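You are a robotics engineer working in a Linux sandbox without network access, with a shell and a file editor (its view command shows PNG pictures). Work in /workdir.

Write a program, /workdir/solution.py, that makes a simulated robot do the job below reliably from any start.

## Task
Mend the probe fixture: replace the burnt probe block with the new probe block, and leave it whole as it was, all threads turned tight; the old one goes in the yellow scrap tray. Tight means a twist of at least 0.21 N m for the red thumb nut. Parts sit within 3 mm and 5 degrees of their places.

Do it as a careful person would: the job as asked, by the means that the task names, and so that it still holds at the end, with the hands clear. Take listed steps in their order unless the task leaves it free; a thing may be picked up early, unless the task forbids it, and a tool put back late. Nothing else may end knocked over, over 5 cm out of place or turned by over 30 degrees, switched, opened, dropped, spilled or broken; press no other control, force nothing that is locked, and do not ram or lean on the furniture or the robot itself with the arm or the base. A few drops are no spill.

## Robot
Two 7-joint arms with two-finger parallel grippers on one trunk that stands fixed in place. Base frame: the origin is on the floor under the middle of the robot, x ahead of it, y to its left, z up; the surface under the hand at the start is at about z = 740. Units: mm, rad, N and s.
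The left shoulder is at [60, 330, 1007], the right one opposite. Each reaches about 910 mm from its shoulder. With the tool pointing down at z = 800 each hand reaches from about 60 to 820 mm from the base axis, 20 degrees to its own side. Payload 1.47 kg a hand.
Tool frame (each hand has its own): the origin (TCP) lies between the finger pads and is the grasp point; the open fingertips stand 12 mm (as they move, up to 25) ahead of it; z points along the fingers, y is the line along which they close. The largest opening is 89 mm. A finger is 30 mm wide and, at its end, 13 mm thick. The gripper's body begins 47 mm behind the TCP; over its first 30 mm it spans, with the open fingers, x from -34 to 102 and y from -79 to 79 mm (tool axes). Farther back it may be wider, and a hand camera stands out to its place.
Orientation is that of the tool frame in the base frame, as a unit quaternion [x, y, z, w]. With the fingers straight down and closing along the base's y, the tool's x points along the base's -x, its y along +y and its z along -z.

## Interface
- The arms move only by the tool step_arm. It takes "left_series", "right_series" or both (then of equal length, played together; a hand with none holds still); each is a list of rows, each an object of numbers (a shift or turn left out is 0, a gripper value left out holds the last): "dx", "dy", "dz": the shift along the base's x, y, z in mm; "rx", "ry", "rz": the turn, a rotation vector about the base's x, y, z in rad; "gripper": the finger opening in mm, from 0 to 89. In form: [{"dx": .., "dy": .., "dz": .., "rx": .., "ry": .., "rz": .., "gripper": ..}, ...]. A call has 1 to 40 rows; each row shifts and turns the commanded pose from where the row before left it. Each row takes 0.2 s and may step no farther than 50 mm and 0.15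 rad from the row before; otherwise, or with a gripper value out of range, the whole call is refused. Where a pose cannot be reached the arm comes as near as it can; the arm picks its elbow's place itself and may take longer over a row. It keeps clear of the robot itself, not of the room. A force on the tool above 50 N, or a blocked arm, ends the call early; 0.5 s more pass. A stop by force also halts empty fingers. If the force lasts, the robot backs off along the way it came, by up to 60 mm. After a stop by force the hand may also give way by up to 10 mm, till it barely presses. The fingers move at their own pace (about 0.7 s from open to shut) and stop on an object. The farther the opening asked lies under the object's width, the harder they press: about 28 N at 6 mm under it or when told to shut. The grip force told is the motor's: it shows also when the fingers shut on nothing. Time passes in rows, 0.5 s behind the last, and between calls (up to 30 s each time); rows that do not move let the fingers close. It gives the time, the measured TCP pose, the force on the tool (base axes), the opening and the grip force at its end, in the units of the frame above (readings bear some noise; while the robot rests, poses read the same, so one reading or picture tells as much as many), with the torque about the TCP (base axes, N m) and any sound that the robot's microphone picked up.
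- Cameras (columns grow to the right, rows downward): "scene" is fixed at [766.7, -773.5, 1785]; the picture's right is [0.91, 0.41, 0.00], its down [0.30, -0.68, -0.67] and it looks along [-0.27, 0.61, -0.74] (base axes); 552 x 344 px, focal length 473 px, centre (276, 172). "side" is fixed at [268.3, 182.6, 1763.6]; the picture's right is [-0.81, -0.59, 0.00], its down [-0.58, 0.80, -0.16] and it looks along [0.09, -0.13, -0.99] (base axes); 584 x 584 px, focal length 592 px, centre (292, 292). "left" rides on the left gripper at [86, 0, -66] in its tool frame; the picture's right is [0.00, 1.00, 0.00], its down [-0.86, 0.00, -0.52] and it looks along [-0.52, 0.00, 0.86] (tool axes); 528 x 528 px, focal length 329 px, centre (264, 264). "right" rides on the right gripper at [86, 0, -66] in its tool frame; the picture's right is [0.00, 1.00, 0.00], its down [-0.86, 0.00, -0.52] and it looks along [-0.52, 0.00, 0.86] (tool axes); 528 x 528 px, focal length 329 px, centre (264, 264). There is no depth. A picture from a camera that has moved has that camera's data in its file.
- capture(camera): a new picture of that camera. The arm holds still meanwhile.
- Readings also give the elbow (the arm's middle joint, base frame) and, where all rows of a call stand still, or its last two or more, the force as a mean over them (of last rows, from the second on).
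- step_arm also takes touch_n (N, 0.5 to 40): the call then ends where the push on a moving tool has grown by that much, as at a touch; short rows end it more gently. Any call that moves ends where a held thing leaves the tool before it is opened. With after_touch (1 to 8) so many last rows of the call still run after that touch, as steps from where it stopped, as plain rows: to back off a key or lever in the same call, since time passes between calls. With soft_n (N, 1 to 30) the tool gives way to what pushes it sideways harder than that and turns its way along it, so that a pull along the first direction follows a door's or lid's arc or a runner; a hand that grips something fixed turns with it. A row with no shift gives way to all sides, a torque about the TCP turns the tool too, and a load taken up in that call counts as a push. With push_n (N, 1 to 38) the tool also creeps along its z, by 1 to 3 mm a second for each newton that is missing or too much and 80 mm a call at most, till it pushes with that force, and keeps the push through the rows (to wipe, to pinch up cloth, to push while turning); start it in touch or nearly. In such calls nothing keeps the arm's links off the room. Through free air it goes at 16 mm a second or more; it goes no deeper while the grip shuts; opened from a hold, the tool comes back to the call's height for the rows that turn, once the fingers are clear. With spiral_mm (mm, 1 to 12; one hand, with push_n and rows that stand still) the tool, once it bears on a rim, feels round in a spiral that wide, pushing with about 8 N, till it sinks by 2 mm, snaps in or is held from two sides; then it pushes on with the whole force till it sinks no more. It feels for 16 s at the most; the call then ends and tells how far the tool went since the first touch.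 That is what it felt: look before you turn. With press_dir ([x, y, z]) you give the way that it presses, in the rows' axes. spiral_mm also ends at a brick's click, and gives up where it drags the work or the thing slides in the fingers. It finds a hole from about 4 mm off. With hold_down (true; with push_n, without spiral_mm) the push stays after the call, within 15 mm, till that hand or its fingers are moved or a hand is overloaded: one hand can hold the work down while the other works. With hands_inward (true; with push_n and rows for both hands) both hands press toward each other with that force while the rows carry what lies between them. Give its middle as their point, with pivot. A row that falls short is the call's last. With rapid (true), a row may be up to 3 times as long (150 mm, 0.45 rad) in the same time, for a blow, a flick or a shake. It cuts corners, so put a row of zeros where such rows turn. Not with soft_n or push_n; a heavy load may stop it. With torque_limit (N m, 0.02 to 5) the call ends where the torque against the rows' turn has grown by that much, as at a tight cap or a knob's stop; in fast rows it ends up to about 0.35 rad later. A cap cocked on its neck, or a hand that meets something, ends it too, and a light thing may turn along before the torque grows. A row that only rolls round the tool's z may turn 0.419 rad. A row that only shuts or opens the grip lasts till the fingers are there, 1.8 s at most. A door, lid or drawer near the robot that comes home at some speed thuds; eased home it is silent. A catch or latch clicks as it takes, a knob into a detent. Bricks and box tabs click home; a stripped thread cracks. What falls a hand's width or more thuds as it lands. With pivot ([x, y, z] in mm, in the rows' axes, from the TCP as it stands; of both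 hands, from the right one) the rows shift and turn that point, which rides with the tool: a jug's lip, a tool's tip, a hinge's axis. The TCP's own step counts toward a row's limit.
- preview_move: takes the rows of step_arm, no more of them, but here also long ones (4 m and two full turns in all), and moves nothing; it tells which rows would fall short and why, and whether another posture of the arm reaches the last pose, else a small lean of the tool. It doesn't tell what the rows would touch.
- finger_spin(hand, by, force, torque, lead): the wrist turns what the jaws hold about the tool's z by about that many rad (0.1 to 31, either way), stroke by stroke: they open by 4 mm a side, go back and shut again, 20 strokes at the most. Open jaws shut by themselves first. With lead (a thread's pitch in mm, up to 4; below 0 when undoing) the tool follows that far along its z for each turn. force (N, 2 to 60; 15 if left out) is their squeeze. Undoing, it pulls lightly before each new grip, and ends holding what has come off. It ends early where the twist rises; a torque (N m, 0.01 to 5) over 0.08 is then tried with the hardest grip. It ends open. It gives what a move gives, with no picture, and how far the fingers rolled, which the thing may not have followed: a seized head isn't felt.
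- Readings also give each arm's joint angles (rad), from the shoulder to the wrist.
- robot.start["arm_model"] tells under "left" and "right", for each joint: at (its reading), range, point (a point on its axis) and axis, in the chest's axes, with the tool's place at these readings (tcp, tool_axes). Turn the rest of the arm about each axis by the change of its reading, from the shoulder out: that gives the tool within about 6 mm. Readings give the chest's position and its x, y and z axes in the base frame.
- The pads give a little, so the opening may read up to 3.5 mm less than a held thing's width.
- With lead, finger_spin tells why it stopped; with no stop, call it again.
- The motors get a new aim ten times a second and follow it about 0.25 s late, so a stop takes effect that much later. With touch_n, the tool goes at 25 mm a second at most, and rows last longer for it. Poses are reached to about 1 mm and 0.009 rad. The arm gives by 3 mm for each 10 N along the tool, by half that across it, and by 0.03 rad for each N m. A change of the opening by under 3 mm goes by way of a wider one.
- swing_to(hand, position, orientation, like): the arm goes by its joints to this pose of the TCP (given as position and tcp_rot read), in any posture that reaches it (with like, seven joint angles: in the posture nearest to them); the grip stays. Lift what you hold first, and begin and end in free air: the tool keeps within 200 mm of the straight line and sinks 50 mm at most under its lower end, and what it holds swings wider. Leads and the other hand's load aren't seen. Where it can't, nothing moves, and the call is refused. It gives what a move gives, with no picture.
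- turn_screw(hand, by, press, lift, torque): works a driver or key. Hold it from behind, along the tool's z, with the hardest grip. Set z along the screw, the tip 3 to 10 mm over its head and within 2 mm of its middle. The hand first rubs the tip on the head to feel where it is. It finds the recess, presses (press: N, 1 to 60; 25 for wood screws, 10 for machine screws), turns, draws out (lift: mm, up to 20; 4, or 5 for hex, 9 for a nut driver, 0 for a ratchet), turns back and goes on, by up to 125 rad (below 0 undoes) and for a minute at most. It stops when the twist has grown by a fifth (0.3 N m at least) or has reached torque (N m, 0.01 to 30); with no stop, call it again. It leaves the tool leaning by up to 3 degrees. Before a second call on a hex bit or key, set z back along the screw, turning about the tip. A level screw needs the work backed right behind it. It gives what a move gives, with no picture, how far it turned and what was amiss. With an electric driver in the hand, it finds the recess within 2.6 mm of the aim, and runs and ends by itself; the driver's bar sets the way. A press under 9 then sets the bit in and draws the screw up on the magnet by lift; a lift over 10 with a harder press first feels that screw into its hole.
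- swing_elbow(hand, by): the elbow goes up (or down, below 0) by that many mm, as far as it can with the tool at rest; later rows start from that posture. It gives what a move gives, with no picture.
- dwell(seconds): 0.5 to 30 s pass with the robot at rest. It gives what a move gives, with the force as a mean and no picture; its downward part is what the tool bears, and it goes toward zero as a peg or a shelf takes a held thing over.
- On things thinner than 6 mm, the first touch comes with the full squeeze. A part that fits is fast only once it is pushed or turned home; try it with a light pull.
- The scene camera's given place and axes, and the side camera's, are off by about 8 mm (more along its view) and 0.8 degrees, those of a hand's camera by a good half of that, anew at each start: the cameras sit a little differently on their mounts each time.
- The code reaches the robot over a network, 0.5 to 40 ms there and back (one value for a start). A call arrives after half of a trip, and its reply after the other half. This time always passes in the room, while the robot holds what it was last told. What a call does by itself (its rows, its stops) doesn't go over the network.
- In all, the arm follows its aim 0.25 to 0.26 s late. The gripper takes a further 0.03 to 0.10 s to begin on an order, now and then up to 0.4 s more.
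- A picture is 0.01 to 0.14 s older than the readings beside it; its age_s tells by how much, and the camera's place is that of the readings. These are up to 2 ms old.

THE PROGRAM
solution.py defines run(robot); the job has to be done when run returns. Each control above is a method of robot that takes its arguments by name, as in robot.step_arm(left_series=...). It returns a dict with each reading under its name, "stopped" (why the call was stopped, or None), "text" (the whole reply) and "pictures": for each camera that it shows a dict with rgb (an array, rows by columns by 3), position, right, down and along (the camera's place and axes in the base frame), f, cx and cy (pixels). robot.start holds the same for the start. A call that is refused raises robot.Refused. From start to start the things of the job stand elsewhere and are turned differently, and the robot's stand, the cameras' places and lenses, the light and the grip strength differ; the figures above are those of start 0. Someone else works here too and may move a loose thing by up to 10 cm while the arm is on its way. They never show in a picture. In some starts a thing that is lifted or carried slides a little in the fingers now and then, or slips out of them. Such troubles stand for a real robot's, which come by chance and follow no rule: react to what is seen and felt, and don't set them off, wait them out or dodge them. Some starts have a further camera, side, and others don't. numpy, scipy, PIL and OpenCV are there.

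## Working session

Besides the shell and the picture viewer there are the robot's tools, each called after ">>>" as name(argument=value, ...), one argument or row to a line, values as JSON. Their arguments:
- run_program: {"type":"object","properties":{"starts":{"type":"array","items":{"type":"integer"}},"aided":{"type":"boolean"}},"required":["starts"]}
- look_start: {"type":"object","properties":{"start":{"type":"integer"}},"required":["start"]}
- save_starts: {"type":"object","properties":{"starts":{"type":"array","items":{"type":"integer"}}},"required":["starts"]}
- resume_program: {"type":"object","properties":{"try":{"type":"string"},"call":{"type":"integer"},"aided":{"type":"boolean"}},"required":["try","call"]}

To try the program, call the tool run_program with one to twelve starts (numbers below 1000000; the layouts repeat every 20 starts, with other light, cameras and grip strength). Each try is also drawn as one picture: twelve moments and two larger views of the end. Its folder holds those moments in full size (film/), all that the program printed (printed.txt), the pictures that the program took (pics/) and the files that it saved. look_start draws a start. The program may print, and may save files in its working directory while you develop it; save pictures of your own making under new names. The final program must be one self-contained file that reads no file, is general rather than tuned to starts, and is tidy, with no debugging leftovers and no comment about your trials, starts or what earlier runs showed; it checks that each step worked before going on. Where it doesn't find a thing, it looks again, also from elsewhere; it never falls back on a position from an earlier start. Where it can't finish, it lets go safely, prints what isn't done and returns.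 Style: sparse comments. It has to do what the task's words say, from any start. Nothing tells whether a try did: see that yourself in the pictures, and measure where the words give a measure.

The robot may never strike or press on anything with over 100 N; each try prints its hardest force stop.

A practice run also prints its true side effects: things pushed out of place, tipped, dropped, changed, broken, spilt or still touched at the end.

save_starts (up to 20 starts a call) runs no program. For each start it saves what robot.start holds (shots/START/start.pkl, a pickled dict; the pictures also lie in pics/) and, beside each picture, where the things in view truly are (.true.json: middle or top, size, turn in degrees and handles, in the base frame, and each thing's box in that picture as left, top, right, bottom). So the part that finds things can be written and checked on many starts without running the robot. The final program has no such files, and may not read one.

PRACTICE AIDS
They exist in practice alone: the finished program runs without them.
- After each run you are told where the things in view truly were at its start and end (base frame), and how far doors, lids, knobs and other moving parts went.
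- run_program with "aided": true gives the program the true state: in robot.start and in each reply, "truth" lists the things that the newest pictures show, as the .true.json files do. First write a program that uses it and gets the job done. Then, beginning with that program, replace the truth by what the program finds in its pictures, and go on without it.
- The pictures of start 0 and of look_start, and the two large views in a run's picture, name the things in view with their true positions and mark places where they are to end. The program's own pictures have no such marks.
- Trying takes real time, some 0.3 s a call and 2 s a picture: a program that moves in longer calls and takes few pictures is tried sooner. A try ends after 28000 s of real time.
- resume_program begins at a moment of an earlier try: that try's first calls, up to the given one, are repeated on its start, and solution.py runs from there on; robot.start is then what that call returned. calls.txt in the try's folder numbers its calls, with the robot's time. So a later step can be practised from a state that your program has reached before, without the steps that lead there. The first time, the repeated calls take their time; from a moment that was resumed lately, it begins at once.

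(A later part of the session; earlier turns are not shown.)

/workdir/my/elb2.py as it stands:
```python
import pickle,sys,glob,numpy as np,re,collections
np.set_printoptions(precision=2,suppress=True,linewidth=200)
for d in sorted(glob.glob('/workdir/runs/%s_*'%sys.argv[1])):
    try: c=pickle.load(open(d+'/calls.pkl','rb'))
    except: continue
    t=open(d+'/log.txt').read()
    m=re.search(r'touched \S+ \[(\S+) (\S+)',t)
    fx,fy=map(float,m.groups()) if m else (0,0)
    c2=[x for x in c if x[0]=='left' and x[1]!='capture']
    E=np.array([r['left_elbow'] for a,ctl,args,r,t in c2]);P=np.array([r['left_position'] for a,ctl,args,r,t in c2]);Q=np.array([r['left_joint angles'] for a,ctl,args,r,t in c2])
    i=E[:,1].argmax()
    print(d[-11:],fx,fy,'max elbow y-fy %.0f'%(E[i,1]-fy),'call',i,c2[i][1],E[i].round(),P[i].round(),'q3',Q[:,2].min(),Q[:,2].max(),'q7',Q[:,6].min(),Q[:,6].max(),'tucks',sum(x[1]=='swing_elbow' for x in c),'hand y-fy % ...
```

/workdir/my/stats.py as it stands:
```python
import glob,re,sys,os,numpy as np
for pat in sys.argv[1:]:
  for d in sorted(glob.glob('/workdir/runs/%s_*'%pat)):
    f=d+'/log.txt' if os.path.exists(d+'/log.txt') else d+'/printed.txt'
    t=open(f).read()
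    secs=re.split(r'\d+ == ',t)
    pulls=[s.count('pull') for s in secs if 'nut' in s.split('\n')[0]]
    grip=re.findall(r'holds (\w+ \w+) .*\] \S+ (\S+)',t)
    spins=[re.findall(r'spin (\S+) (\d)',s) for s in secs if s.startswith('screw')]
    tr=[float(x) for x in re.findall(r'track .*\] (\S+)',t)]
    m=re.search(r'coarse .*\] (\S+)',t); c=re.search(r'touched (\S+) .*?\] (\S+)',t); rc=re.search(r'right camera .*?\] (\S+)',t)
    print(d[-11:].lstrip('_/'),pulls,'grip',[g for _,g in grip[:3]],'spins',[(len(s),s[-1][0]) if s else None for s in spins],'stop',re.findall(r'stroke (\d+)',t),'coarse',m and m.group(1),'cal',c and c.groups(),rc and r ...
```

>>> run_program(
  starts=[140,141,142,143,144,145,146,147,148,149,150,151],
)

```text
start 140: the program ran to its end; ended at 702 s after 402 calls; force stops 0; side effects: none; picture: runs/033_start140/film.png
truly, at the start (base frame, mm): new probe block middle [496.0, 316.0, 758.0], turned 66.0 degrees; guard plate middle [447.0, 20.0, 817.0], turned -90.0 degrees; red thumb nut middle [447.0, 92.0, 832.0], turned -90.0 degrees; red thumb nut middle [447.0, -52.0, 832.0], turned -90.0 degrees; burnt probe block middle [447.0, 20.0, 808.0], turned -90.0 degrees; scrap tray top [447.0, -260.0, 744.0], turned -90.0 degrees; yellow scrap tray middle [447.0, -260.0, 754.0], turned -90.0 degrees; blue power relay middle [497.0, -460.0, 755.0], turned -78.0 degrees; leaflet middle [733.0, 12.0, 873.0], turned -106.0 degrees
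truly, at the end (base frame, mm): new probe block middle [447.0, 20.0, 808.0], turned -90.0 degrees; guard plate middle [448.0, 20.0, 817.0], turned -90.0 degrees; red thumb nut middle [447.0, 92.0, 832.0], turned -102.0 degrees; red thumb nut middle [447.0, -52.0, 832.0], turned -127.0 degrees; burnt probe block middle [447.0, -261.0, 762.0], turned -90.0 degrees; scrap tray top [447.0, -260.0, 744.0], turned -90.0 degrees; blue power relay middle [497.0, -460.0, 755.0], turned -78.0 degrees; yellow scrap tray middle [447.0, -260.0, 754.0], turned -90.0 degrees
The new block is fitted, both nuts are tight and the burnt block is in the scrap tray.

start 141: the program ran to its end; ended at 778 s after 456 calls; force stops 0; side effects: none; picture: runs/033_start141/film.png
truly, at the start (base frame, mm): new probe block middle [643.0, 246.0, 758.0], turned -133.0 degrees; guard plate middle [547.0, 20.0, 817.0], turned -90.0 degrees; red thumb nut middle [547.0, 92.0, 832.0], turned -90.0 degrees; red thumb nut middle [547.0, -52.0, 832.0], turned -90.0 degrees; burnt probe block middle [547.0, 20.0, 808.0], turned -90.0 degrees; scrap tray top [547.0, -260.0, 744.0], turned -90.0 degrees; yellow scrap tray middle [547.0, -260.0, 754.0], turned -90.0 degrees
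truly, at the end (base frame, mm): new probe block middle [547.0, 20.0, 808.0], turned -90.0 degrees; guard plate middle [547.0, 19.0, 817.0], turned -90.0 degrees; red thumb nut middle [547.0, 92.0, 832.0], turned -108.0 degrees; red thumb nut middle [547.0, -52.0, 832.0], turned -100.0 degrees; burnt probe block middle [546.0, -261.0, 762.0], turned -90.0 degrees; scrap tray top [547.0, -260.0, 744.0], turned -90.0 degrees; blue power relay middle [597.0, -460.0, 755.0], turned -78.0 degrees; yellow scrap tray middle [547.0, -260.0, 754.0], turned -90.0 degrees
353 stopped in row 10 (left hand): the held thing left the tool; the comma
388 stopped in row 9 (left hand): the held thing left the tool; the comman
The new block is fitted, both nuts are tight and the burnt block is in the scrap tray.

start 142: the program ran to its end; ended at 761 s after 454 calls; force stops 0; side effects: none; picture: runs/033_start142/film.png
truly, at the start (base frame, mm): new probe block middle [475.0, 231.0, 758.0], turned 127.0 degrees; guard plate middle [547.0, 20.0, 817.0], turned -90.0 degrees; red thumb nut middle [547.0, 92.0, 832.0], turned -90.0 degrees; red thumb nut middle [547.0, -52.0, 832.0], turned -90.0 degrees; burnt probe block middle [547.0, 20.0, 808.0], turned -90.0 degrees; scrap tray top [547.0, -260.0, 744.0], turned -90.0 degrees; yellow scrap tray middle [547.0, -260.0, 754.0], turned -90.0 degrees
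truly, at the end (base frame, mm): new probe block middle [547.0, 20.0, 808.0], turned -90.0 degrees; guard plate middle [547.0, 19.0, 817.0], turned -90.0 degrees; red thumb nut middle [547.0, 92.0, 832.0], turned -109.0 degrees; red thumb nut middle [547.0, -52.0, 832.0], turned -102.0 degrees; burnt probe block middle [547.0, -260.0, 762.0], turned -90.0 degrees; scrap tray top [547.0, -260.0, 744.0], turned -90.0 degrees; blue power relay middle [597.0, -460.0, 755.0], turned -78.0 degrees; yellow scrap tray middle [547.0, -260.0, 754.0], turned -90.0 degrees
263 the guard plate slipped
348 the burnt block slipped
The new block is fitted, both nuts are tight and the burnt block is in the scrap tray.

start 143: the program ran to its end; ended at 698 s after 403 calls; force stops 0; side effects: none; picture: runs/033_start143/film.png
truly, at the start (base frame, mm): new probe block middle [517.0, 221.0, 758.0], turned 176.0 degrees; guard plate middle [397.0, 20.0, 817.0], turned -90.0 degrees; red thumb nut middle [397.0, 92.0, 832.0], turned -90.0 degrees; red thumb nut middle [397.0, -52.0, 832.0], turned -90.0 degrees; burnt probe block middle [397.0, 20.0, 808.0], turned -90.0 degrees; scrap tray top [397.0, -260.0, 744.0], turned -90.0 degrees; yellow scrap tray middle [397.0, -260.0, 754.0], turned -90.0 degrees; leaflet middle [739.0, 29.0, 873.0], turned -92.0 degrees; blue power relay middle [447.0, -460.0, 755.0], turned -78.0 degrees
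truly, at the end (base frame, mm): new probe block middle [397.0, 20.0, 808.0], turned -90.0 degrees; guard plate middle [397.0, 19.0, 817.0], turned -90.0 degrees; red thumb nut middle [397.0, 92.0, 832.0], turned -108.0 degrees; red thumb nut middle [397.0, -52.0, 832.0], turned -119.0 degrees; burnt probe block middle [397.0, -261.0, 762.0], turned -90.0 degrees; scrap tray top [397.0, -260.0, 744.0], turned -90.0 degrees; blue power relay middle [447.0, -460.0, 755.0], turned -78.0 degrees; yellow scrap tray middle [397.0, -260.0, 754.0], turned -90.0 degrees
The new block is fitted, both nuts are tight and the burnt block is in the scrap tray.

start 144: the program ran to its end; ended at 691 s after 396 calls; force stops 0; side effects: none; picture: runs/033_start144/film.png
truly, at the start (base frame, mm): new probe block middle [686.0, 257.0, 758.0], turned -89.0 degrees; guard plate middle [547.0, 20.0, 817.0], turned -90.0 degrees; red thumb nut middle [547.0, 92.0, 832.0], turned -90.0 degrees; red thumb nut middle [547.0, -52.0, 832.0], turned -90.0 degrees; burnt probe block middle [547.0, 20.0, 808.0], turned -90.0 degrees; scrap tray top [547.0, -260.0, 744.0], turned -90.0 degrees; yellow scrap tray middle [547.0, -260.0, 754.0], turned -90.0 degrees
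truly, at the end (base frame, mm): new probe block middle [547.0, 20.0, 808.0], turned -90.0 degrees; guard plate middle [547.0, 21.0, 817.0], turned -90.0 degrees; red thumb nut middle [547.0, 92.0, 832.0], turned -115.0 degrees; red thumb nut middle [547.0, -52.0, 832.0], turned -74.0 degrees; burnt probe block middle [548.0, -259.0, 762.0], turned -90.0 degrees; scrap tray top [547.0, -260.0, 744.0], turned -90.0 degrees; blue power relay middle [597.0, -460.0, 755.0], turned -78.0 degrees; yellow scrap tray middle [547.0, -260.0, 754.0], turned -90.0 degrees
The new block is fitted, both nuts are tight and the burnt block is in the scrap tray.

start 145: the program ran to its end; ended at 693 s after 385 calls; force stops 0; side effects: none; picture: runs/033_start145/film.png
truly, at the start (base frame, mm): new probe block middle [491.0, 237.0, 758.0], turned -159.0 degrees; guard plate middle [397.0, -80.0, 817.0], turned -90.0 degrees; red thumb nut middle [397.0, -8.0, 832.0], turned -90.0 degrees; red thumb nut middle [397.0, -152.0, 832.0], turned -90.0 degrees; burnt probe block middle [397.0, -80.0, 808.0], turned -90.0 degrees; scrap tray top [397.0, -360.0, 744.0], turned -90.0 degrees; yellow scrap tray middle [397.0, -360.0, 754.0], turned -90.0 degrees; leaflet middle [697.0, -20.0, 873.0], turned -99.0 degrees; blue power relay middle [447.0, -560.0, 755.0], turned -78.0 degrees
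truly, at the end (base frame, mm): new probe block middle [397.0, -80.0, 808.0], turned -90.0 degrees; guard plate middle [398.0, -81.0, 817.0], turned -90.0 degrees; red thumb nut middle [397.0, -8.0, 832.0], turned 159.0 degrees; red thumb nut middle [397.0, -152.0, 832.0], turned -115.0 degrees; burnt probe block middle [397.0, -361.0, 762.0], turned -90.0 degrees; scrap tray top [397.0, -360.0, 744.0], turned -90.0 degrees; blue power relay middle [447.0, -560.0, 755.0], turned -78.0 degrees; yellow scrap tray middle [397.0, -360.0, 754.0], turned -90.0 degrees; leaflet middle [697.0, -20.0, 873.0], turned -99.0 degrees
The new block is fitted, both nuts are tight and the burnt block is in the scrap tray.

start 146: the program ran to its end; ended at 718 s after 389 calls; force stops 0; side effects: none; picture: runs/033_start146/film.png
truly, at the start (base frame, mm): new probe block middle [596.0, -6.0, 758.0], turned 141.0 degrees; guard plate middle [447.0, 20.0, 817.0], turned -90.0 degrees; red thumb nut middle [447.0, 92.0, 832.0], turned -90.0 degrees; red thumb nut middle [447.0, -52.0, 832.0], turned -90.0 degrees; burnt probe block middle [447.0, 20.0, 808.0], turned -90.0 degrees; scrap tray top [447.0, -260.0, 744.0], turned -90.0 degrees; yellow scrap tray middle [447.0, -260.0, 754.0], turned -90.0 degrees; leaflet middle [769.0, -27.0, 873.0], turned -92.0 degrees
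truly, at the end (base frame, mm): new probe block middle [447.0, 20.0, 808.0], turned -90.0 degrees; guard plate middle [447.0, 19.0, 817.0], turned -90.0 degrees; red thumb nut middle [447.0, 92.0, 832.0], turned -104.0 degrees; red thumb nut middle [447.0, -52.0, 832.0], turned -108.0 degrees; burnt probe block middle [448.0, -260.0, 762.0], turned -90.0 degrees; scrap tray top [447.0, -260.0, 744.0], turned -90.0 degrees; blue power relay middle [497.0, -460.0, 755.0], turned -78.0 degrees; yellow scrap tray middle [447.0, -260.0, 754.0], turned -90.0 degrees
The new block is fitted, both nuts are tight and the burnt block is in the scrap tray.

start 147: the program ran to its end; ended at 725 s after 425 calls; force stops 0; side effects: none; picture: runs/033_start147/film.png
truly, at the start (base frame, mm): new probe block middle [522.0, 127.0, 758.0], turned 121.0 degrees; guard plate middle [397.0, -80.0, 817.0], turned -90.0 degrees; red thumb nut middle [397.0, -8.0, 832.0], turned -90.0 degrees; red thumb nut middle [397.0, -152.0, 832.0], turned -90.0 degrees; burnt probe block middle [397.0, -80.0, 808.0], turned -90.0 degrees; scrap tray top [397.0, -360.0, 744.0], turned -90.0 degrees; yellow scrap tray middle [397.0, -360.0, 754.0], turned -90.0 degrees
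truly, at the end (base frame, mm): new probe block middle [397.0, -80.0, 808.0], turned -90.0 degrees; guard plate middle [396.0, -79.0, 817.0], turned -90.0 degrees; red thumb nut middle [397.0, -8.0, 832.0], turned -96.0 degrees; red thumb nut middle [397.0, -152.0, 832.0], turned -81.0 degrees; burnt probe block middle [398.0, -361.0, 762.0], turned -90.0 degrees; scrap tray top [397.0, -360.0, 744.0], turned -90.0 degrees; blue power relay middle [447.0, -560.0, 755.0], turned -78.0 degrees; yellow scrap tray middle [397.0, -360.0, 754.0], turned -90.0 degrees
321 stopped in row 12 (right hand): the held thing left the tool; the comm
The new block is fitted, both nuts are tight and the burnt block is in the scrap tray.

start 148: the program ran to its end; ended at 732 s after 403 calls; force stops 0; side effects: none; picture: runs/033_start148/film.png
truly, at the start (base frame, mm): new probe block middle [390.0, 252.0, 758.0], turned 20.0 degrees; guard plate middle [447.0, 20.0, 817.0], turned -90.0 degrees; red thumb nut middle [447.0, 92.0, 832.0], turned -90.0 degrees; red thumb nut middle [447.0, -52.0, 832.0], turned -90.0 degrees; burnt probe block middle [447.0, 20.0, 808.0], turned -90.0 degrees; scrap tray top [447.0, -260.0, 744.0], turned -90.0 degrees; yellow scrap tray middle [447.0, -260.0, 754.0], turned -90.0 degrees; leaflet middle [736.0, -21.0, 873.0], turned -96.0 degrees; blue power relay middle [497.0, -460.0, 755.0], turned -78.0 degrees
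truly, at the end (base frame, mm): new probe block middle [447.0, 20.0, 808.0], turned -90.0 degrees; guard plate middle [447.0, 21.0, 817.0], turned -90.0 degrees; red thumb nut middle [447.0, 92.0, 832.0], turned -106.0 degrees; red thumb nut middle [447.0, -52.0, 832.0], turned -123.0 degrees; burnt probe block middle [447.0, -262.0, 762.0], turned -91.0 degrees; scrap tray top [447.0, -260.0, 744.0], turned -90.0 degrees; blue power relay middle [497.0, -460.0, 755.0], turned -78.0 degrees; yellow scrap tray middle [447.0, -260.0, 754.0], turned -90.0 degrees
The new block is fitted, both nuts are tight and the burnt block is in the scrap tray.

start 149: the program ran to its end; ended at 706 s after 408 calls; force stops 0; side effects: none; picture: runs/033_start149/film.png
truly, at the start (base frame, mm): new probe block middle [627.0, 169.0, 758.0], turned 141.0 degrees; guard plate middle [497.0, -30.0, 817.0], turned -90.0 degrees; red thumb nut middle [497.0, 42.0, 832.0], turned -90.0 degrees; red thumb nut middle [497.0, -102.0, 832.0], turned -90.0 degrees; burnt probe block middle [497.0, -30.0, 808.0], turned -90.0 degrees; scrap tray top [497.0, -310.0, 744.0], turned -90.0 degrees; yellow scrap tray middle [497.0, -310.0, 754.0], turned -90.0 degrees
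truly, at the end (base frame, mm): new probe block middle [497.0, -30.0, 808.0], turned -90.0 degrees; guard plate middle [497.0, -31.0, 817.0], turned -90.0 degrees; red thumb nut middle [497.0, 42.0, 832.0], turned 145.0 degrees; red thumb nut middle [497.0, -102.0, 832.0], turned -124.0 degrees; burnt probe block middle [496.0, -309.0, 762.0], turned -90.0 degrees; scrap tray top [497.0, -310.0, 744.0], turned -90.0 degrees; blue power relay middle [547.0, -510.0, 755.0], turned -78.0 degrees; yellow scrap tray middle [497.0, -310.0, 754.0], turned -90.0 degrees
The new block is fitted, both nuts are tight and the burnt block is in the scrap tray.

start 150: the program ran to its end; ended at 801 s after 462 calls; force stops 0; side effects: none; picture: runs/033_start150/film.png
truly, at the start (base frame, mm): new probe block middle [421.0, 242.0, 758.0], turned -152.0 degrees; guard plate middle [397.0, 20.0, 817.0], turned -90.0 degrees; red thumb nut middle [397.0, 92.0, 832.0], turned -90.0 degrees; red thumb nut middle [397.0, -52.0, 832.0], turned -90.0 degrees; burnt probe block middle [397.0, 20.0, 808.0], turned -90.0 degrees; scrap tray top [397.0, -260.0, 744.0], turned -90.0 degrees; leaflet middle [755.0, 151.0, 873.0], turned -82.0 degrees; yellow scrap tray middle [397.0, -260.0, 754.0], turned -90.0 degrees
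truly, at the end (base frame, mm): new probe block middle [397.0, 21.0, 808.0], turned -90.0 degrees; guard plate middle [397.0, 19.0, 817.0], turned -90.0 degrees; red thumb nut middle [397.0, 92.0, 832.0], turned -101.0 degrees; red thumb nut middle [397.0, -52.0, 832.0], turned -111.0 degrees; burnt probe block middle [398.0, -260.0, 762.0], turned -90.0 degrees; scrap tray top [397.0, -260.0, 744.0], turned -90.0 degrees; blue power relay middle [447.0, -460.0, 755.0], turned -78.0 degrees; yellow scrap tray middle [397.0, -260.0, 754.0], turned -90.0 degrees; leaflet middle [755.0, 151.0, 873.0], turned -82.0 degrees
348 the new block slipped
386 stopped in row 12 (left hand): the held thing left the tool; the comma
The new block is fitted, both nuts are tight and the burnt block is in the scrap tray.

start 151: the program ran to its end; ended at 748 s after 424 calls; force stops 0; side effects: none; picture: runs/033_start151/film.png
truly, at the start (base frame, mm): new probe block middle [717.0, 349.0, 758.0], turned 124.0 degrees; guard plate middle [497.0, 70.0, 817.0], turned -90.0 degrees; red thumb nut middle [497.0, 142.0, 832.0], turned -90.0 degrees; red thumb nut middle [497.0, -2.0, 832.0], turned -90.0 degrees; burnt probe block middle [497.0, 70.0, 808.0], turned -90.0 degrees; scrap tray top [497.0, -210.0, 744.0], turned -90.0 degrees; yellow scrap tray middle [497.0, -210.0, 754.0], turned -90.0 degrees; leaflet middle [825.0, 41.0, 873.0], turned -106.0 degrees; blue power relay middle [547.0, -410.0, 755.0], turned -78.0 degrees
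truly, at the end (base frame, mm): new probe block middle [497.0, 71.0, 808.0], turned -90.0 degrees; guard plate middle [498.0, 70.0, 817.0], turned -90.0 degrees; red thumb nut middle [497.0, 142.0, 832.0], turned -113.0 degrees; red thumb nut middle [497.0, -2.0, 832.0], turned -130.0 degrees; burnt probe block middle [497.0, -210.0, 762.0], turned -90.0 degrees; scrap tray top [497.0, -210.0, 744.0], turned -90.0 degrees; blue power relay middle [547.0, -410.0, 755.0], turned -78.0 degrees; yellow scrap tray middle [497.0, -210.0, 754.0], turned -90.0 degrees
393 the fingers did not get round the guard plate
The new block is fitted, both nuts are tight and the burnt block is in the scrap tray.
```

```bash
cd /workdir && python3 my/stats.py 033 | cut -c1-260; python3 my/elb2.py 033 | cut -c1-150; for s in 145 149 144; do echo == $s; sed -n '/screw the first/,$p' runs/033_start$s/log.txt | grep -v "track\|grasp\|holds" | cut -c1-150; done
```

```text
33_start140 [9, 9, 1, 1] grip ['16.70', '21.20', '21.80'] spins [(2, '0.33'), (2, '0.33')] stop ['8', '8'] coarse 0.80 cal ('-2.97', '0.93') 0.97 mintrack [0.74, 0.85] spiral 0
33_start141 [9, 9, 1, 1] grip ['27.10', '27.30', '27.50'] spins [(2, '0.33'), (2, '0.33')] stop ['8', '8'] coarse 0.90 cal ('1.38', '0.92') 0.92 mintrack [0.71, 0.75] spiral 0
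33_start142 [9, 9, 1, 1] grip ['26.80', '25.80', '26.40'] spins [(2, '0.33'), (2, '0.33')] stop ['8', '8'] coarse 0.50 cal ('-6.68', '0.91') 0.95 mintrack [0.64, 0.8] spiral 0
33_start143 [9, 9, 1, 1] grip ['25.60', '25.20', '25.50'] spins [(2, '0.33'), (2, '0.33')] stop ['8', '8'] coarse 0.72 cal ('4.09', '0.94') 0.96 mintrack [0.7, 0.78] spiral 0
33_start144 [9, 9, 1, 1] grip ['22.20', '21.90', '24.60'] spins [(3, '0.30'), (2, '0.33')] stop ['8', '8'] coarse 0.58 cal ('-11.30', '0.92') 0.94 mintrack [0.78, 0.85] spiral 0
33_start145 [10, 9, 1, 1] grip ['27.30', '27.10', '27.60'] spins [(2, '0.33'), (2, '0.33')] stop ['8', '8'] coarse 0.70 cal ('-9.51', '0.95') 0.96 mintrack [0.84, 0.84] spiral 0
33_start146 [9, 9, 1, 1] grip ['26.10', '26.50', '26.60'] spins [(2, '0.33'), (3, '0.30')] stop ['8', '8'] coarse 0.85 cal ('-3.31', '0.94') 0.95 mintrack [0.69, 0.72] spiral 0
33_start147 [9, 9, 1, 1] grip ['24.90', '22.20', '27.30'] spins [(2, '0.33'), (2, '0.33')] stop ['8', '8'] coarse 0.79 cal ('-3.82', '0.92') 0.95 mintrack [0.7, 0.81] spiral 0
33_start148 [9, 9, 1, 1] grip ['26.80', '27.50', '28.00'] spins [(2, '0.33'), (3, '0.30')] stop ['8', '8'] coarse 0.54 cal ('-2.68', '0.94') 0.97 mintrack [0.77, 0.8] spiral 0
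33_start149 [10, 9, 1, 1] grip ['27.50', '27.30', '27.40'] spins [(2, '0.33'), (2, '0.33')] stop ['8', '8'] coarse 0.71 cal ('-0.72', '0.94') 0.95 mintrack [0.61, 0.82] spiral 0
33_start150 [9, 9, 1, 1] grip ['18.70', '20.60', '21.00'] spins [(4, '0.28'), (2, '0.33')] stop ['8', '8'] coarse 0.71 cal ('-1.60', '0.95') 0.95 mintrack [0.75, 0.78] spiral 0
33_start151 [9, 9, 1, 1] grip ['17.80', '16.90', '17.40'] spins [(2, '0.33'), (3, '0.30')] stop ['8', '8'] coarse 0.59 cal ('-3.18', '0.93') 0.96 mintrack [0.16, 0.79] spiral 0
33_start140 446.3 19.7 max elbow y-fy 344 call 172 step_arm [ 201.  364. 1266.] [509. 440. 763.] q3 -0.417 0.471 q7 -2.272 2.225 tucks 0 hand y-fy 426
33_start141 546.2 20.3 max elbow y-fy 314 call 209 step_arm [ 158.  334. 1287.] [506. 363. 819.] q3 -0.771 0.745 q7 -2.265 2.201 tucks 0 hand y-fy 351
33_start142 547.2 20.5 max elbow y-fy 319 call 188 step_arm [ 275.  339. 1215.] [648. 341. 780.] q3 -0.775 0.745 q7 -2.241 2.206 tucks 0 hand y-fy 350
33_start143 397.2 20.2 max elbow y-fy 332 call 135 step_arm [  53.  352. 1305.] [436. 360. 886.] q3 -0.379 0.515 q7 -2.248 2.388 tucks 0 hand y-fy 350
33_start144 547.7 20.6 max elbow y-fy 316 call 168 step_arm [ 200.  336. 1270.] [509. 340. 764.] q3 -0.766 0.73 q7 -2.255 2.189 tucks 0 hand y-fy 350
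33_start145 396.6 -80.7 max elbow y-fy 414 call 135 swing_to [  67.  333. 1304.] [ 490.  270. 1040.] q3 -0.726 0.757 q7 -2.258 2.627 tucks 0 hand y-fy
33_start146 446.6 20.5 max elbow y-fy 313 call 130 swing_to [  68.  333. 1304.] [ 490.  370. 1040.] q3 -0.504 0.483 q7 -2.264 2.236 tucks 0 hand y-fy 
33_start147 396.7 -80.2 max elbow y-fy 413 call 317 swing_to [  64.  333. 1304.] [ 490.  270. 1040.] q3 -0.74 0.756 q7 -2.26 2.594 tucks 0 hand y-fy 3
33_start148 447.1 20.8 max elbow y-fy 331 call 170 step_arm [ 225.  352. 1252.] [553. 342. 763.] q3 -0.368 0.506 q7 -2.264 2.232 tucks 0 hand y-fy 351
33_start149 496.1 -30.1 max elbow y-fy 363 call 139 swing_to [  65.  332. 1302.] [ 490.  320. 1040.] q3 -0.77 0.75 q7 -2.248 2.251 tucks 0 hand y-fy 3
33_start150 397.0 19.5 max elbow y-fy 335 call 181 swing_to [  27.  355. 1301.] [358. 197. 885.] q3 -0.305 0.518 q7 -2.262 2.325 tucks 0 hand y-fy 363
33_start151 497.5 71.2 max elbow y-fy 275 call 147 step_arm [ 239.  346. 1243.] [614. 309. 814.] q3 -0.654 0.822 q7 -2.271 2.213 tucks 0 hand y-fy 350
== 145
405 == screw the first nut tight elbows 1271.10 1277.70
422   in hand [0.1 0.9 -30.2 y-90.0 t0.2] 0.96 27.50 27.00
427   gap -1.01 [-0.1 -0.1] [-0.2, -0.4, 0.4]
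427   gap -1.01 [-0.1 -0.1] [-0.2, -0.4, 0.4]
427   gap -1.01 [-0.1 -0.1] [-0.2, -0.4, 0.4]
444   pull 0.40 0.00 27.70
508   torque stop at stroke 8 0.80
526   spin 0.38 1 42.10 |fingers rolled: 0.908|strokes: 2|stopped: the twist at the wrist rose to the torque asked for
540   spin 0.33 2 42.30 |fingers rolled: 0.297|strokes: 2|stopped: the twist at the wrist rose to the torque asked for
546 == screw the second nut tight elbows 1292.60 1278.80
565   in hand [0.3 0.7 -31.3 y-90.0 t0.4] 0.99 27.40 27.60
570   gap 3.99 [0.1 0. ] [-0.1, 0.3, 0.5]
574   gap -0.61 [-0.3  0.5] [-0.6, 0.5, 6.2]
574   gap -0.61 [-0.3  0.5] [-0.6, 0.5, 6.2]
590   pull 0.00 0.00 27.90
654   torque stop at stroke 8 0.80
670   spin 0.38 1 42.40 |fingers rolled: 0.559|strokes: 2|stopped: the twist at the wrist rose to the torque asked for
683   spin 0.33 2 42.40 |fingers rolled: 0.035|strokes: 2|stopped: the twist at the wrist rose to the torque asked for
== 149
419 == screw the first nut tight elbows 1258.70 1277.70
437   in hand [2.0 -0.1 -30.8 y-90.0 t0.0] 0.97 27.70 27.20
442   gap -0.16 [-0.1 -0. ] [-0.3, -1.1, 0.3]
442   gap -0.16 [-0.1 -0. ] [-0.3, -1.1, 0.3]
442   gap -0.16 [-0.1 -0. ] [-0.3, -1.1, 0.3]
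460   pull -0.10 0.00 28.10
525   torque stop at stroke 8 0.80
541   spin 0.38 1 42.40 |fingers rolled: 0.541|strokes: 2|stopped: the twist at the wrist rose to the torque asked for
554   spin 0.33 2 42.30 |fingers rolled: 0.017|strokes: 2|stopped: the twist at the wrist rose to the torque asked for
561 == screw the second nut tight elbows 1276.00 1274.30
580   in hand [-1.0 0.5 -30.6 y-90.0 t0.2] 0.94 28.10 27.30
586   gap -0.36 [-0.  -0.2] [-0.1, -0.5, 1.4]
586   gap -0.36 [-0.  -0.2] [-0.1, -0.5, 1.4]
586   gap -0.36 [-0.  -0.2] [-0.1, -0.5, 1.4]
603   pull -0.40 0.00 27.50
668   torque stop at stroke 8 0.80
683   spin 0.38 1 41.30 |fingers rolled: 0.367|strokes: 2|stopped: the twist at the wrist rose to the torque asked for
696   spin 0.33 2 41.30 |fingers rolled: 0.017|strokes: 2|stopped: the twist at the wrist rose to the torque asked for
== 144
404 == screw the first nut tight elbows 1249.20 1274.30
422   in hand [0.3 -0.5 -29.8 y-90.0 t0.2] 0.98 27.60 22.10
426   gap 4.23 [0.3 0.1] [-1.0, -0.8, -0.8]
430   gap -0.78 [-0.2  0.1] [-0.8, -0.3, 6.5]
430   gap -0.78 [-0.2  0.1] [-0.8, -0.3, 6.5]
446   pull 0.00 0.00 27.80
504   torque stop at stroke 8 0.80
516   spin 0.38 0 40.60 |fingers rolled: 2.007|strokes: 2
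530   spin 0.33 1 42.70 |fingers rolled: 0.035|strokes: 2|stopped: the twist at the wrist rose to the torque asked for
543   spin 0.30 2 42.30 |fingers rolled: 0.035|strokes: 2|stopped: the twist at the wrist rose to the torque asked for
550 == screw the second nut tight elbows 1268.90 1276.10
568   in hand [-0.3 0.1 -29.3 y-90.0 t0.3] 0.94 27.10 22.20
572   gap -0.43 [-0.4 -0.3] [0.7, -0.4, 1.5]
572   gap -0.43 [-0.4 -0.3] [0.7, -0.4, 1.5]
572   gap -0.43 [-0.4 -0.3] [0.7, -0.4, 1.5]
588   pull 0.10 0.00 27.30
650   torque stop at stroke 8 0.80
667   spin 0.38 1 41.20 |fingers rolled: 0.838|strokes: 2|stopped: the twist at the wrist rose to the torque asked for
681   spin 0.33 2 42.70 |fingers rolled: 0.297|strokes: 2|stopped: the twist at the wrist rose to the torque asked for
```

>>> run_program(
  starts=[152,153,154,155,156,157,158,159,166,171,175,177],
)

```text
start 152: the program ran to its end; ended at 725 s after 407 calls; force stops 0; side effects: none; picture: runs/034_start152/film.png
truly, at the start (base frame, mm): new probe block middle [535.0, 210.0, 758.0], turned 136.0 degrees; guard plate middle [497.0, 20.0, 817.0], turned -90.0 degrees; red thumb nut middle [497.0, 92.0, 832.0], turned -90.0 degrees; red thumb nut middle [497.0, -52.0, 832.0], turned -90.0 degrees; burnt probe block middle [497.0, 20.0, 808.0], turned -90.0 degrees; scrap tray top [497.0, -260.0, 744.0], turned -90.0 degrees; yellow scrap tray middle [497.0, -260.0, 754.0], turned -90.0 degrees; leaflet middle [736.0, 129.0, 873.0], turned -93.0 degrees; blue power relay middle [547.0, -460.0, 755.0], turned -78.0 degrees
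truly, at the end (base frame, mm): new probe block middle [497.0, 21.0, 808.0], turned -90.0 degrees; guard plate middle [498.0, 20.0, 817.0], turned -90.0 degrees; red thumb nut middle [497.0, 92.0, 832.0], turned -141.0 degrees; red thumb nut middle [497.0, -52.0, 832.0], turned -131.0 degrees; burnt probe block middle [496.0, -260.0, 762.0], turned -90.0 degrees; scrap tray top [497.0, -260.0, 744.0], turned -90.0 degrees; blue power relay middle [547.0, -460.0, 755.0], turned -78.0 degrees; yellow scrap tray middle [497.0, -260.0, 754.0], turned -90.0 degrees; leaflet middle [736.0, 129.0, 873.0], turned -93.0 degrees
The new block is fitted, both nuts are tight and the burnt block is in the scrap tray.

start 153: the program ran to its end; ended at 720 s after 407 calls; force stops 0; side effects: none; picture: runs/034_start153/film.png
truly, at the start (base frame, mm): new probe block middle [628.0, 349.0, 758.0], turned -124.0 degrees; guard plate middle [497.0, 20.0, 817.0], turned -90.0 degrees; red thumb nut middle [497.0, 92.0, 832.0], turned -90.0 degrees; red thumb nut middle [497.0, -52.0, 832.0], turned -90.0 degrees; burnt probe block middle [497.0, 20.0, 808.0], turned -90.0 degrees; scrap tray top [497.0, -260.0, 744.0], turned -90.0 degrees; yellow scrap tray middle [497.0, -260.0, 754.0], turned -90.0 degrees; blue power relay middle [547.0, -460.0, 755.0], turned -78.0 degrees
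truly, at the end (base frame, mm): new probe block middle [497.0, 20.0, 808.0], turned -90.0 degrees; guard plate middle [497.0, 20.0, 817.0], turned -90.0 degrees; red thumb nut middle [497.0, 92.0, 832.0], turned 142.0 degrees; red thumb nut middle [497.0, -52.0, 832.0], turned -127.0 degrees; burnt probe block middle [496.0, -261.0, 762.0], turned -90.0 degrees; scrap tray top [497.0, -260.0, 744.0], turned -90.0 degrees; blue power relay middle [547.0, -460.0, 755.0], turned -78.0 degrees; yellow scrap tray middle [497.0, -260.0, 754.0], turned -90.0 degrees
The new block is fitted, both nuts are tight and the burnt block is in the scrap tray.

start 154: the program ran to its end; ended at 781 s after 414 calls; force stops 0; side effects: none; picture: runs/034_start154/film.png
truly, at the start (base frame, mm): new probe block middle [722.0, 331.0, 758.0], turned -87.0 degrees; guard plate middle [497.0, 20.0, 817.0], turned -90.0 degrees; red thumb nut middle [497.0, 92.0, 832.0], turned -90.0 degrees; red thumb nut middle [497.0, -52.0, 832.0], turned -90.0 degrees; burnt probe block middle [497.0, 20.0, 808.0], turned -90.0 degrees; scrap tray top [497.0, -260.0, 744.0], turned -90.0 degrees; yellow scrap tray middle [497.0, -260.0, 754.0], turned -90.0 degrees; blue power relay middle [547.0, -460.0, 755.0], turned -78.0 degrees; leaflet middle [793.0, -60.0, 873.0], turned -103.0 degrees
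truly, at the end (base frame, mm): new probe block middle [497.0, 21.0, 808.0], turned -90.0 degrees; guard plate middle [498.0, 21.0, 817.0], turned -90.0 degrees; red thumb nut middle [497.0, 92.0, 832.0], turned -106.0 degrees; red thumb nut middle [497.0, -52.0, 832.0], turned -122.0 degrees; burnt probe block middle [499.0, -260.0, 762.0], turned -90.0 degrees; scrap tray top [497.0, -260.0, 744.0], turned -90.0 degrees; blue power relay middle [547.0, -460.0, 755.0], turned -78.0 degrees; yellow scrap tray middle [497.0, -260.0, 754.0], turned -90.0 degrees
The new block is fitted, both nuts are tight and the burnt block is in the scrap tray.

start 155: the program ran to its end; ended at 738 s after 429 calls; force stops 0; side effects: none; picture: runs/034_start155/film.png
truly, at the start (base frame, mm): new probe block middle [470.0, 127.0, 758.0], turned 16.0 degrees; guard plate middle [397.0, -130.0, 817.0], turned -90.0 degrees; red thumb nut middle [397.0, -58.0, 832.0], turned -90.0 degrees; red thumb nut middle [397.0, -202.0, 832.0], turned -90.0 degrees; burnt probe block middle [397.0, -130.0, 808.0], turned -90.0 degrees; scrap tray top [397.0, -410.0, 744.0], turned -90.0 degrees; leaflet middle [645.0, -268.0, 873.0], turned -93.0 degrees; yellow scrap tray middle [397.0, -410.0, 754.0], turned -90.0 degrees; blue power relay middle [447.0, -610.0, 755.0], turned -78.0 degrees
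truly, at the end (base frame, mm): new probe block middle [397.0, -130.0, 808.0], turned -90.0 degrees; guard plate middle [397.0, -129.0, 817.0], turned -90.0 degrees; red thumb nut middle [397.0, -58.0, 832.0], turned -114.0 degrees; red thumb nut middle [397.0, -202.0, 832.0], turned -82.0 degrees; burnt probe block middle [395.0, -409.0, 762.0], turned -91.0 degrees; scrap tray top [397.0, -410.0, 744.0], turned -90.0 degrees; blue power relay middle [447.0, -610.0, 755.0], turned -78.0 degrees; yellow scrap tray middle [397.0, -410.0, 754.0], turned -90.0 degrees
317 stopped in row 9 (right hand): the held thing left the tool; the comma
The new block is fitted, both nuts are tight and the burnt block is in the scrap tray.

start 156: the program ran to its end; ended at 802 s after 440 calls; force stops 0; side effects: none; picture: runs/034_start156/film.png
truly, at the start (base frame, mm): new probe block middle [496.0, 270.0, 758.0], turned -13.0 degrees; guard plate middle [497.0, -30.0, 817.0], turned -90.0 degrees; red thumb nut middle [497.0, 42.0, 832.0], turned -90.0 degrees; red thumb nut middle [497.0, -102.0, 832.0], turned -90.0 degrees; burnt probe block middle [497.0, -30.0, 808.0], turned -90.0 degrees; scrap tray top [497.0, -310.0, 744.0], turned -90.0 degrees; yellow scrap tray middle [497.0, -310.0, 754.0], turned -90.0 degrees
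truly, at the end (base frame, mm): new probe block middle [497.0, -30.0, 808.0], turned -90.0 degrees; guard plate middle [497.0, -31.0, 817.0], turned -90.0 degrees; red thumb nut middle [497.0, 42.0, 832.0], turned -104.0 degrees; red thumb nut middle [497.0, -102.0, 832.0], turned -122.0 degrees; burnt probe block middle [497.0, -311.0, 762.0], turned -90.0 degrees; scrap tray top [497.0, -310.0, 744.0], turned -90.0 degrees; blue power relay middle [547.0, -510.0, 755.0], turned -78.0 degrees; yellow scrap tray middle [497.0, -310.0, 754.0], turned -90.0 degrees
347 stopped in row 12 (left hand): the held thing left the tool; the comma
The new block is fitted, both nuts are tight and the burnt block is in the scrap tray.

start 157: the program ran to its end; ended at 710 s after 410 calls; force stops 0; side effects: none; picture: runs/034_start157/film.png
truly, at the start (base frame, mm): new probe block middle [298.0, 199.0, 758.0], turned 148.0 degrees; guard plate middle [397.0, -30.0, 817.0], turned -90.0 degrees; red thumb nut middle [397.0, 42.0, 832.0], turned -90.0 degrees; red thumb nut middle [397.0, -102.0, 832.0], turned -90.0 degrees; burnt probe block middle [397.0, -30.0, 808.0], turned -90.0 degrees; scrap tray top [397.0, -310.0, 744.0], turned -90.0 degrees; yellow scrap tray middle [397.0, -310.0, 754.0], turned -90.0 degrees; leaflet middle [648.0, -142.0, 873.0], turned -72.0 degrees; blue power relay middle [447.0, -510.0, 755.0], turned -78.0 degrees
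truly, at the end (base frame, mm): new probe block middle [397.0, -30.0, 808.0], turned -90.0 degrees; guard plate middle [396.0, -30.0, 817.0], turned -90.0 degrees; red thumb nut middle [397.0, 42.0, 832.0], turned -97.0 degrees; red thumb nut middle [397.0, -102.0, 832.0], turned -85.0 degrees; burnt probe block middle [396.0, -310.0, 762.0], turned -90.0 degrees; scrap tray top [397.0, -310.0, 744.0], turned -90.0 degrees; blue power relay middle [447.0, -510.0, 755.0], turned -78.0 degrees; yellow scrap tray middle [397.0, -310.0, 754.0], turned -90.0 degrees
The new block is fitted, both nuts are tight and the burnt block is in the scrap tray.

start 158: the program ran to its end; ended at 680 s after 400 calls; force stops 0; side effects: none; picture: runs/034_start158/film.png
truly, at the start (base frame, mm): new probe block middle [581.0, 225.0, 758.0], turned 166.0 degrees; guard plate middle [447.0, 20.0, 817.0], turned -90.0 degrees; red thumb nut middle [447.0, 92.0, 832.0], turned -90.0 degrees; red thumb nut middle [447.0, -52.0, 832.0], turned -90.0 degrees; burnt probe block middle [447.0, 20.0, 808.0], turned -90.0 degrees; scrap tray top [447.0, -260.0, 744.0], turned -90.0 degrees; yellow scrap tray middle [447.0, -260.0, 754.0], turned -90.0 degrees; blue power relay middle [497.0, -460.0, 755.0], turned -78.0 degrees; leaflet middle [807.0, 51.0, 873.0], turned -94.0 degrees
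truly, at the end (base frame, mm): new probe block middle [447.0, 21.0, 808.0], turned -90.0 degrees; guard plate middle [448.0, 19.0, 817.0], turned -90.0 degrees; red thumb nut middle [447.0, 92.0, 832.0], turned -112.0 degrees; red thumb nut middle [447.0, -52.0, 832.0], turned -127.0 degrees; burnt probe block middle [446.0, -261.0, 762.0], turned -90.0 degrees; scrap tray top [447.0, -260.0, 744.0], turned -90.0 degrees; blue power relay middle [497.0, -460.0, 755.0], turned -78.0 degrees; yellow scrap tray middle [447.0, -260.0, 754.0], turned -90.0 degrees
The new block is fitted, both nuts are tight and the burnt block is in the scrap tray.

start 159: the program ran to its end; ended at 689 s after 401 calls; force stops 0; side effects: none; picture: runs/034_start159/film.png
truly, at the start (base frame, mm): new probe block middle [461.0, 370.0, 758.0], turned -93.0 degrees; guard plate middle [397.0, 20.0, 817.0], turned -90.0 degrees; red thumb nut middle [397.0, 92.0, 832.0], turned -90.0 degrees; red thumb nut middle [397.0, -52.0, 832.0], turned -90.0 degrees; burnt probe block middle [397.0, 20.0, 808.0], turned -90.0 degrees; scrap tray top [397.0, -260.0, 744.0], turned -90.0 degrees; leaflet middle [663.0, -113.0, 873.0], turned -93.0 degrees; yellow scrap tray middle [397.0, -260.0, 754.0], turned -90.0 degrees; blue power relay middle [447.0, -460.0, 755.0], turned -78.0 degrees
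truly, at the end (base frame, mm): new probe block middle [397.0, 20.0, 808.0], turned -90.0 degrees; guard plate middle [398.0, 19.0, 817.0], turned -90.0 degrees; red thumb nut middle [397.0, 92.0, 832.0], turned -104.0 degrees; red thumb nut middle [397.0, -52.0, 832.0], turned -115.0 degrees; burnt probe block middle [397.0, -261.0, 762.0], turned -90.0 degrees; scrap tray top [397.0, -260.0, 744.0], turned -90.0 degrees; blue power relay middle [447.0, -460.0, 755.0], turned -78.0 degrees; yellow scrap tray middle [397.0, -260.0, 754.0], turned -90.0 degrees
The new block is fitted, both nuts are tight and the burnt block is in the scrap tray.

start 166: the program ran to its end; ended at 705 s after 477 calls; force stops 0; side effects: none; picture: runs/034_start166/film.png
truly, at the start (base frame, mm): new probe block middle [596.0, -6.0, 758.0], turned 141.0 degrees; guard plate middle [447.0, 20.0, 817.0], turned -90.0 degrees; red thumb nut middle [447.0, 92.0, 832.0], turned -90.0 degrees; red thumb nut middle [447.0, -52.0, 832.0], turned -90.0 degrees; burnt probe block middle [447.0, 20.0, 808.0], turned -90.0 degrees; scrap tray top [447.0, -260.0, 744.0], turned -90.0 degrees; yellow scrap tray middle [447.0, -260.0, 754.0], turned -90.0 degrees; blue power relay middle [497.0, -460.0, 755.0], turned -78.0 degrees
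truly, at the end (base frame, mm): new probe block middle [447.0, 21.0, 808.0], turned -90.0 degrees; guard plate middle [447.0, 19.0, 817.0], turned -90.0 degrees; red thumb nut middle [490.0, 72.0, 799.0], turned -73.0 degrees; red thumb nut middle [501.0, -52.0, 799.0], turned -68.0 degrees; burnt probe block middle [447.0, -259.0, 762.0], turned -90.0 degrees; scrap tray top [447.0, -260.0, 744.0], turned -90.0 degrees; blue power relay middle [497.0, -460.0, 755.0], turned -78.0 degrees; yellow scrap tray middle [447.0, -260.0, 754.0], turned -90.0 degrees
262 stopped in row 10 (left hand): the held thing left the tool; the comma
435 stopped in row 12 (left hand): the held thing left the tool; the comma
478 stopped in row 2 (left hand): the held thing left the tool; the comman
530 the guard plate needed a better grip
592 the thumb nut was not where it had been
608 the thumb nut lies where it cannot be gripped
624 the thumb nut lies where it cannot be gripped
639 the thumb nut lies where it cannot be gripped
654 the thumb nut lies where it cannot be gripped
670 the thumb nut lies where it cannot be gripped
686 the thumb nut lies where it cannot be gripped
701 the thumb nut lies where it cannot be gripped
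Could not screw the first nut tight: the thumb nut lies where it cannot be gripped.
Not done: screw the first nut tight; screw the second nut tight.

start 171: the program ran to its end; ended at 710 s after 398 calls; force stops 0; side effects: none; picture: runs/034_start171/film.png
truly, at the start (base frame, mm): new probe block middle [717.0, 348.0, 758.0], turned 124.0 degrees; guard plate middle [497.0, 70.0, 817.0], turned -90.0 degrees; red thumb nut middle [497.0, 142.0, 832.0], turned -90.0 degrees; red thumb nut middle [497.0, -2.0, 832.0], turned -90.0 degrees; burnt probe block middle [497.0, 70.0, 808.0], turned -90.0 degrees; scrap tray top [497.0, -210.0, 744.0], turned -90.0 degrees; yellow scrap tray middle [497.0, -210.0, 754.0], turned -90.0 degrees; blue power relay middle [547.0, -410.0, 755.0], turned -78.0 degrees
truly, at the end (base frame, mm): new probe block middle [497.0, 70.0, 808.0], turned -90.0 degrees; guard plate middle [497.0, 69.0, 817.0], turned -90.0 degrees; red thumb nut middle [497.0, 142.0, 832.0], turned -116.0 degrees; red thumb nut middle [497.0, -2.0, 832.0], turned -133.0 degrees; burnt probe block middle [498.0, -211.0, 762.0], turned -90.0 degrees; scrap tray top [497.0, -210.0, 744.0], turned -90.0 degrees; blue power relay middle [547.0, -410.0, 755.0], turned -78.0 degrees; yellow scrap tray middle [497.0, -210.0, 754.0], turned -90.0 degrees
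The new block is fitted, both nuts are tight and the burnt block is in the scrap tray.

start 175: the program ran to its end; ended at 693 s after 398 calls; force stops 0; side effects: none; picture: runs/034_start175/film.png
truly, at the start (base frame, mm): new probe block middle [470.0, 127.0, 758.0], turned 16.0 degrees; guard plate middle [397.0, -130.0, 817.0], turned -90.0 degrees; red thumb nut middle [397.0, -58.0, 832.0], turned -90.0 degrees; red thumb nut middle [397.0, -202.0, 832.0], turned -90.0 degrees; burnt probe block middle [397.0, -130.0, 808.0], turned -90.0 degrees; scrap tray top [397.0, -410.0, 744.0], turned -90.0 degrees; leaflet middle [645.0, -268.0, 873.0], turned -93.0 degrees; yellow scrap tray middle [397.0, -410.0, 754.0], turned -90.0 degrees; blue power relay middle [447.0, -610.0, 755.0], turned -78.0 degrees
truly, at the end (base frame, mm): new probe block middle [397.0, -130.0, 808.0], turned -90.0 degrees; guard plate middle [397.0, -131.0, 817.0], turned -90.0 degrees; red thumb nut middle [397.0, -58.0, 832.0], turned -96.0 degrees; red thumb nut middle [397.0, -202.0, 832.0], turned -83.0 degrees; burnt probe block middle [396.0, -409.0, 762.0], turned -90.0 degrees; scrap tray top [397.0, -410.0, 744.0], turned -90.0 degrees; blue power relay middle [447.0, -610.0, 755.0], turned -78.0 degrees; yellow scrap tray middle [397.0, -410.0, 754.0], turned -90.0 degrees
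The new block is fitted, both nuts are tight and the burnt block is in the scrap tray.

start 177: the program ran to its end; ended at 702 s after 403 calls; force stops 0; side effects: none; picture: runs/034_start177/film.png
truly, at the start (base frame, mm): new probe block middle [298.0, 199.0, 758.0], turned 148.0 degrees; guard plate middle [397.0, -30.0, 817.0], turned -90.0 degrees; red thumb nut middle [397.0, 42.0, 832.0], turned -90.0 degrees; red thumb nut middle [397.0, -102.0, 832.0], turned -90.0 degrees; burnt probe block middle [397.0, -30.0, 808.0], turned -90.0 degrees; scrap tray top [397.0, -310.0, 744.0], turned -90.0 degrees; yellow scrap tray middle [397.0, -310.0, 754.0], turned -90.0 degrees; leaflet middle [648.0, -142.0, 873.0], turned -72.0 degrees; blue power relay middle [447.0, -510.0, 755.0], turned -78.0 degrees
truly, at the end (base frame, mm): new probe block middle [397.0, -30.0, 808.0], turned -90.0 degrees; guard plate middle [398.0, -31.0, 817.0], turned -90.0 degrees; red thumb nut middle [397.0, 42.0, 832.0], turned -98.0 degrees; red thumb nut middle [397.0, -102.0, 832.0], turned -85.0 degrees; burnt probe block middle [398.0, -310.0, 762.0], turned -90.0 degrees; scrap tray top [397.0, -310.0, 744.0], turned -90.0 degrees; blue power relay middle [447.0, -510.0, 755.0], turned -78.0 degrees; yellow scrap tray middle [397.0, -310.0, 754.0], turned -90.0 degrees
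The new block is fitted, both nuts are tight and the burnt block is in the scrap tray.
```

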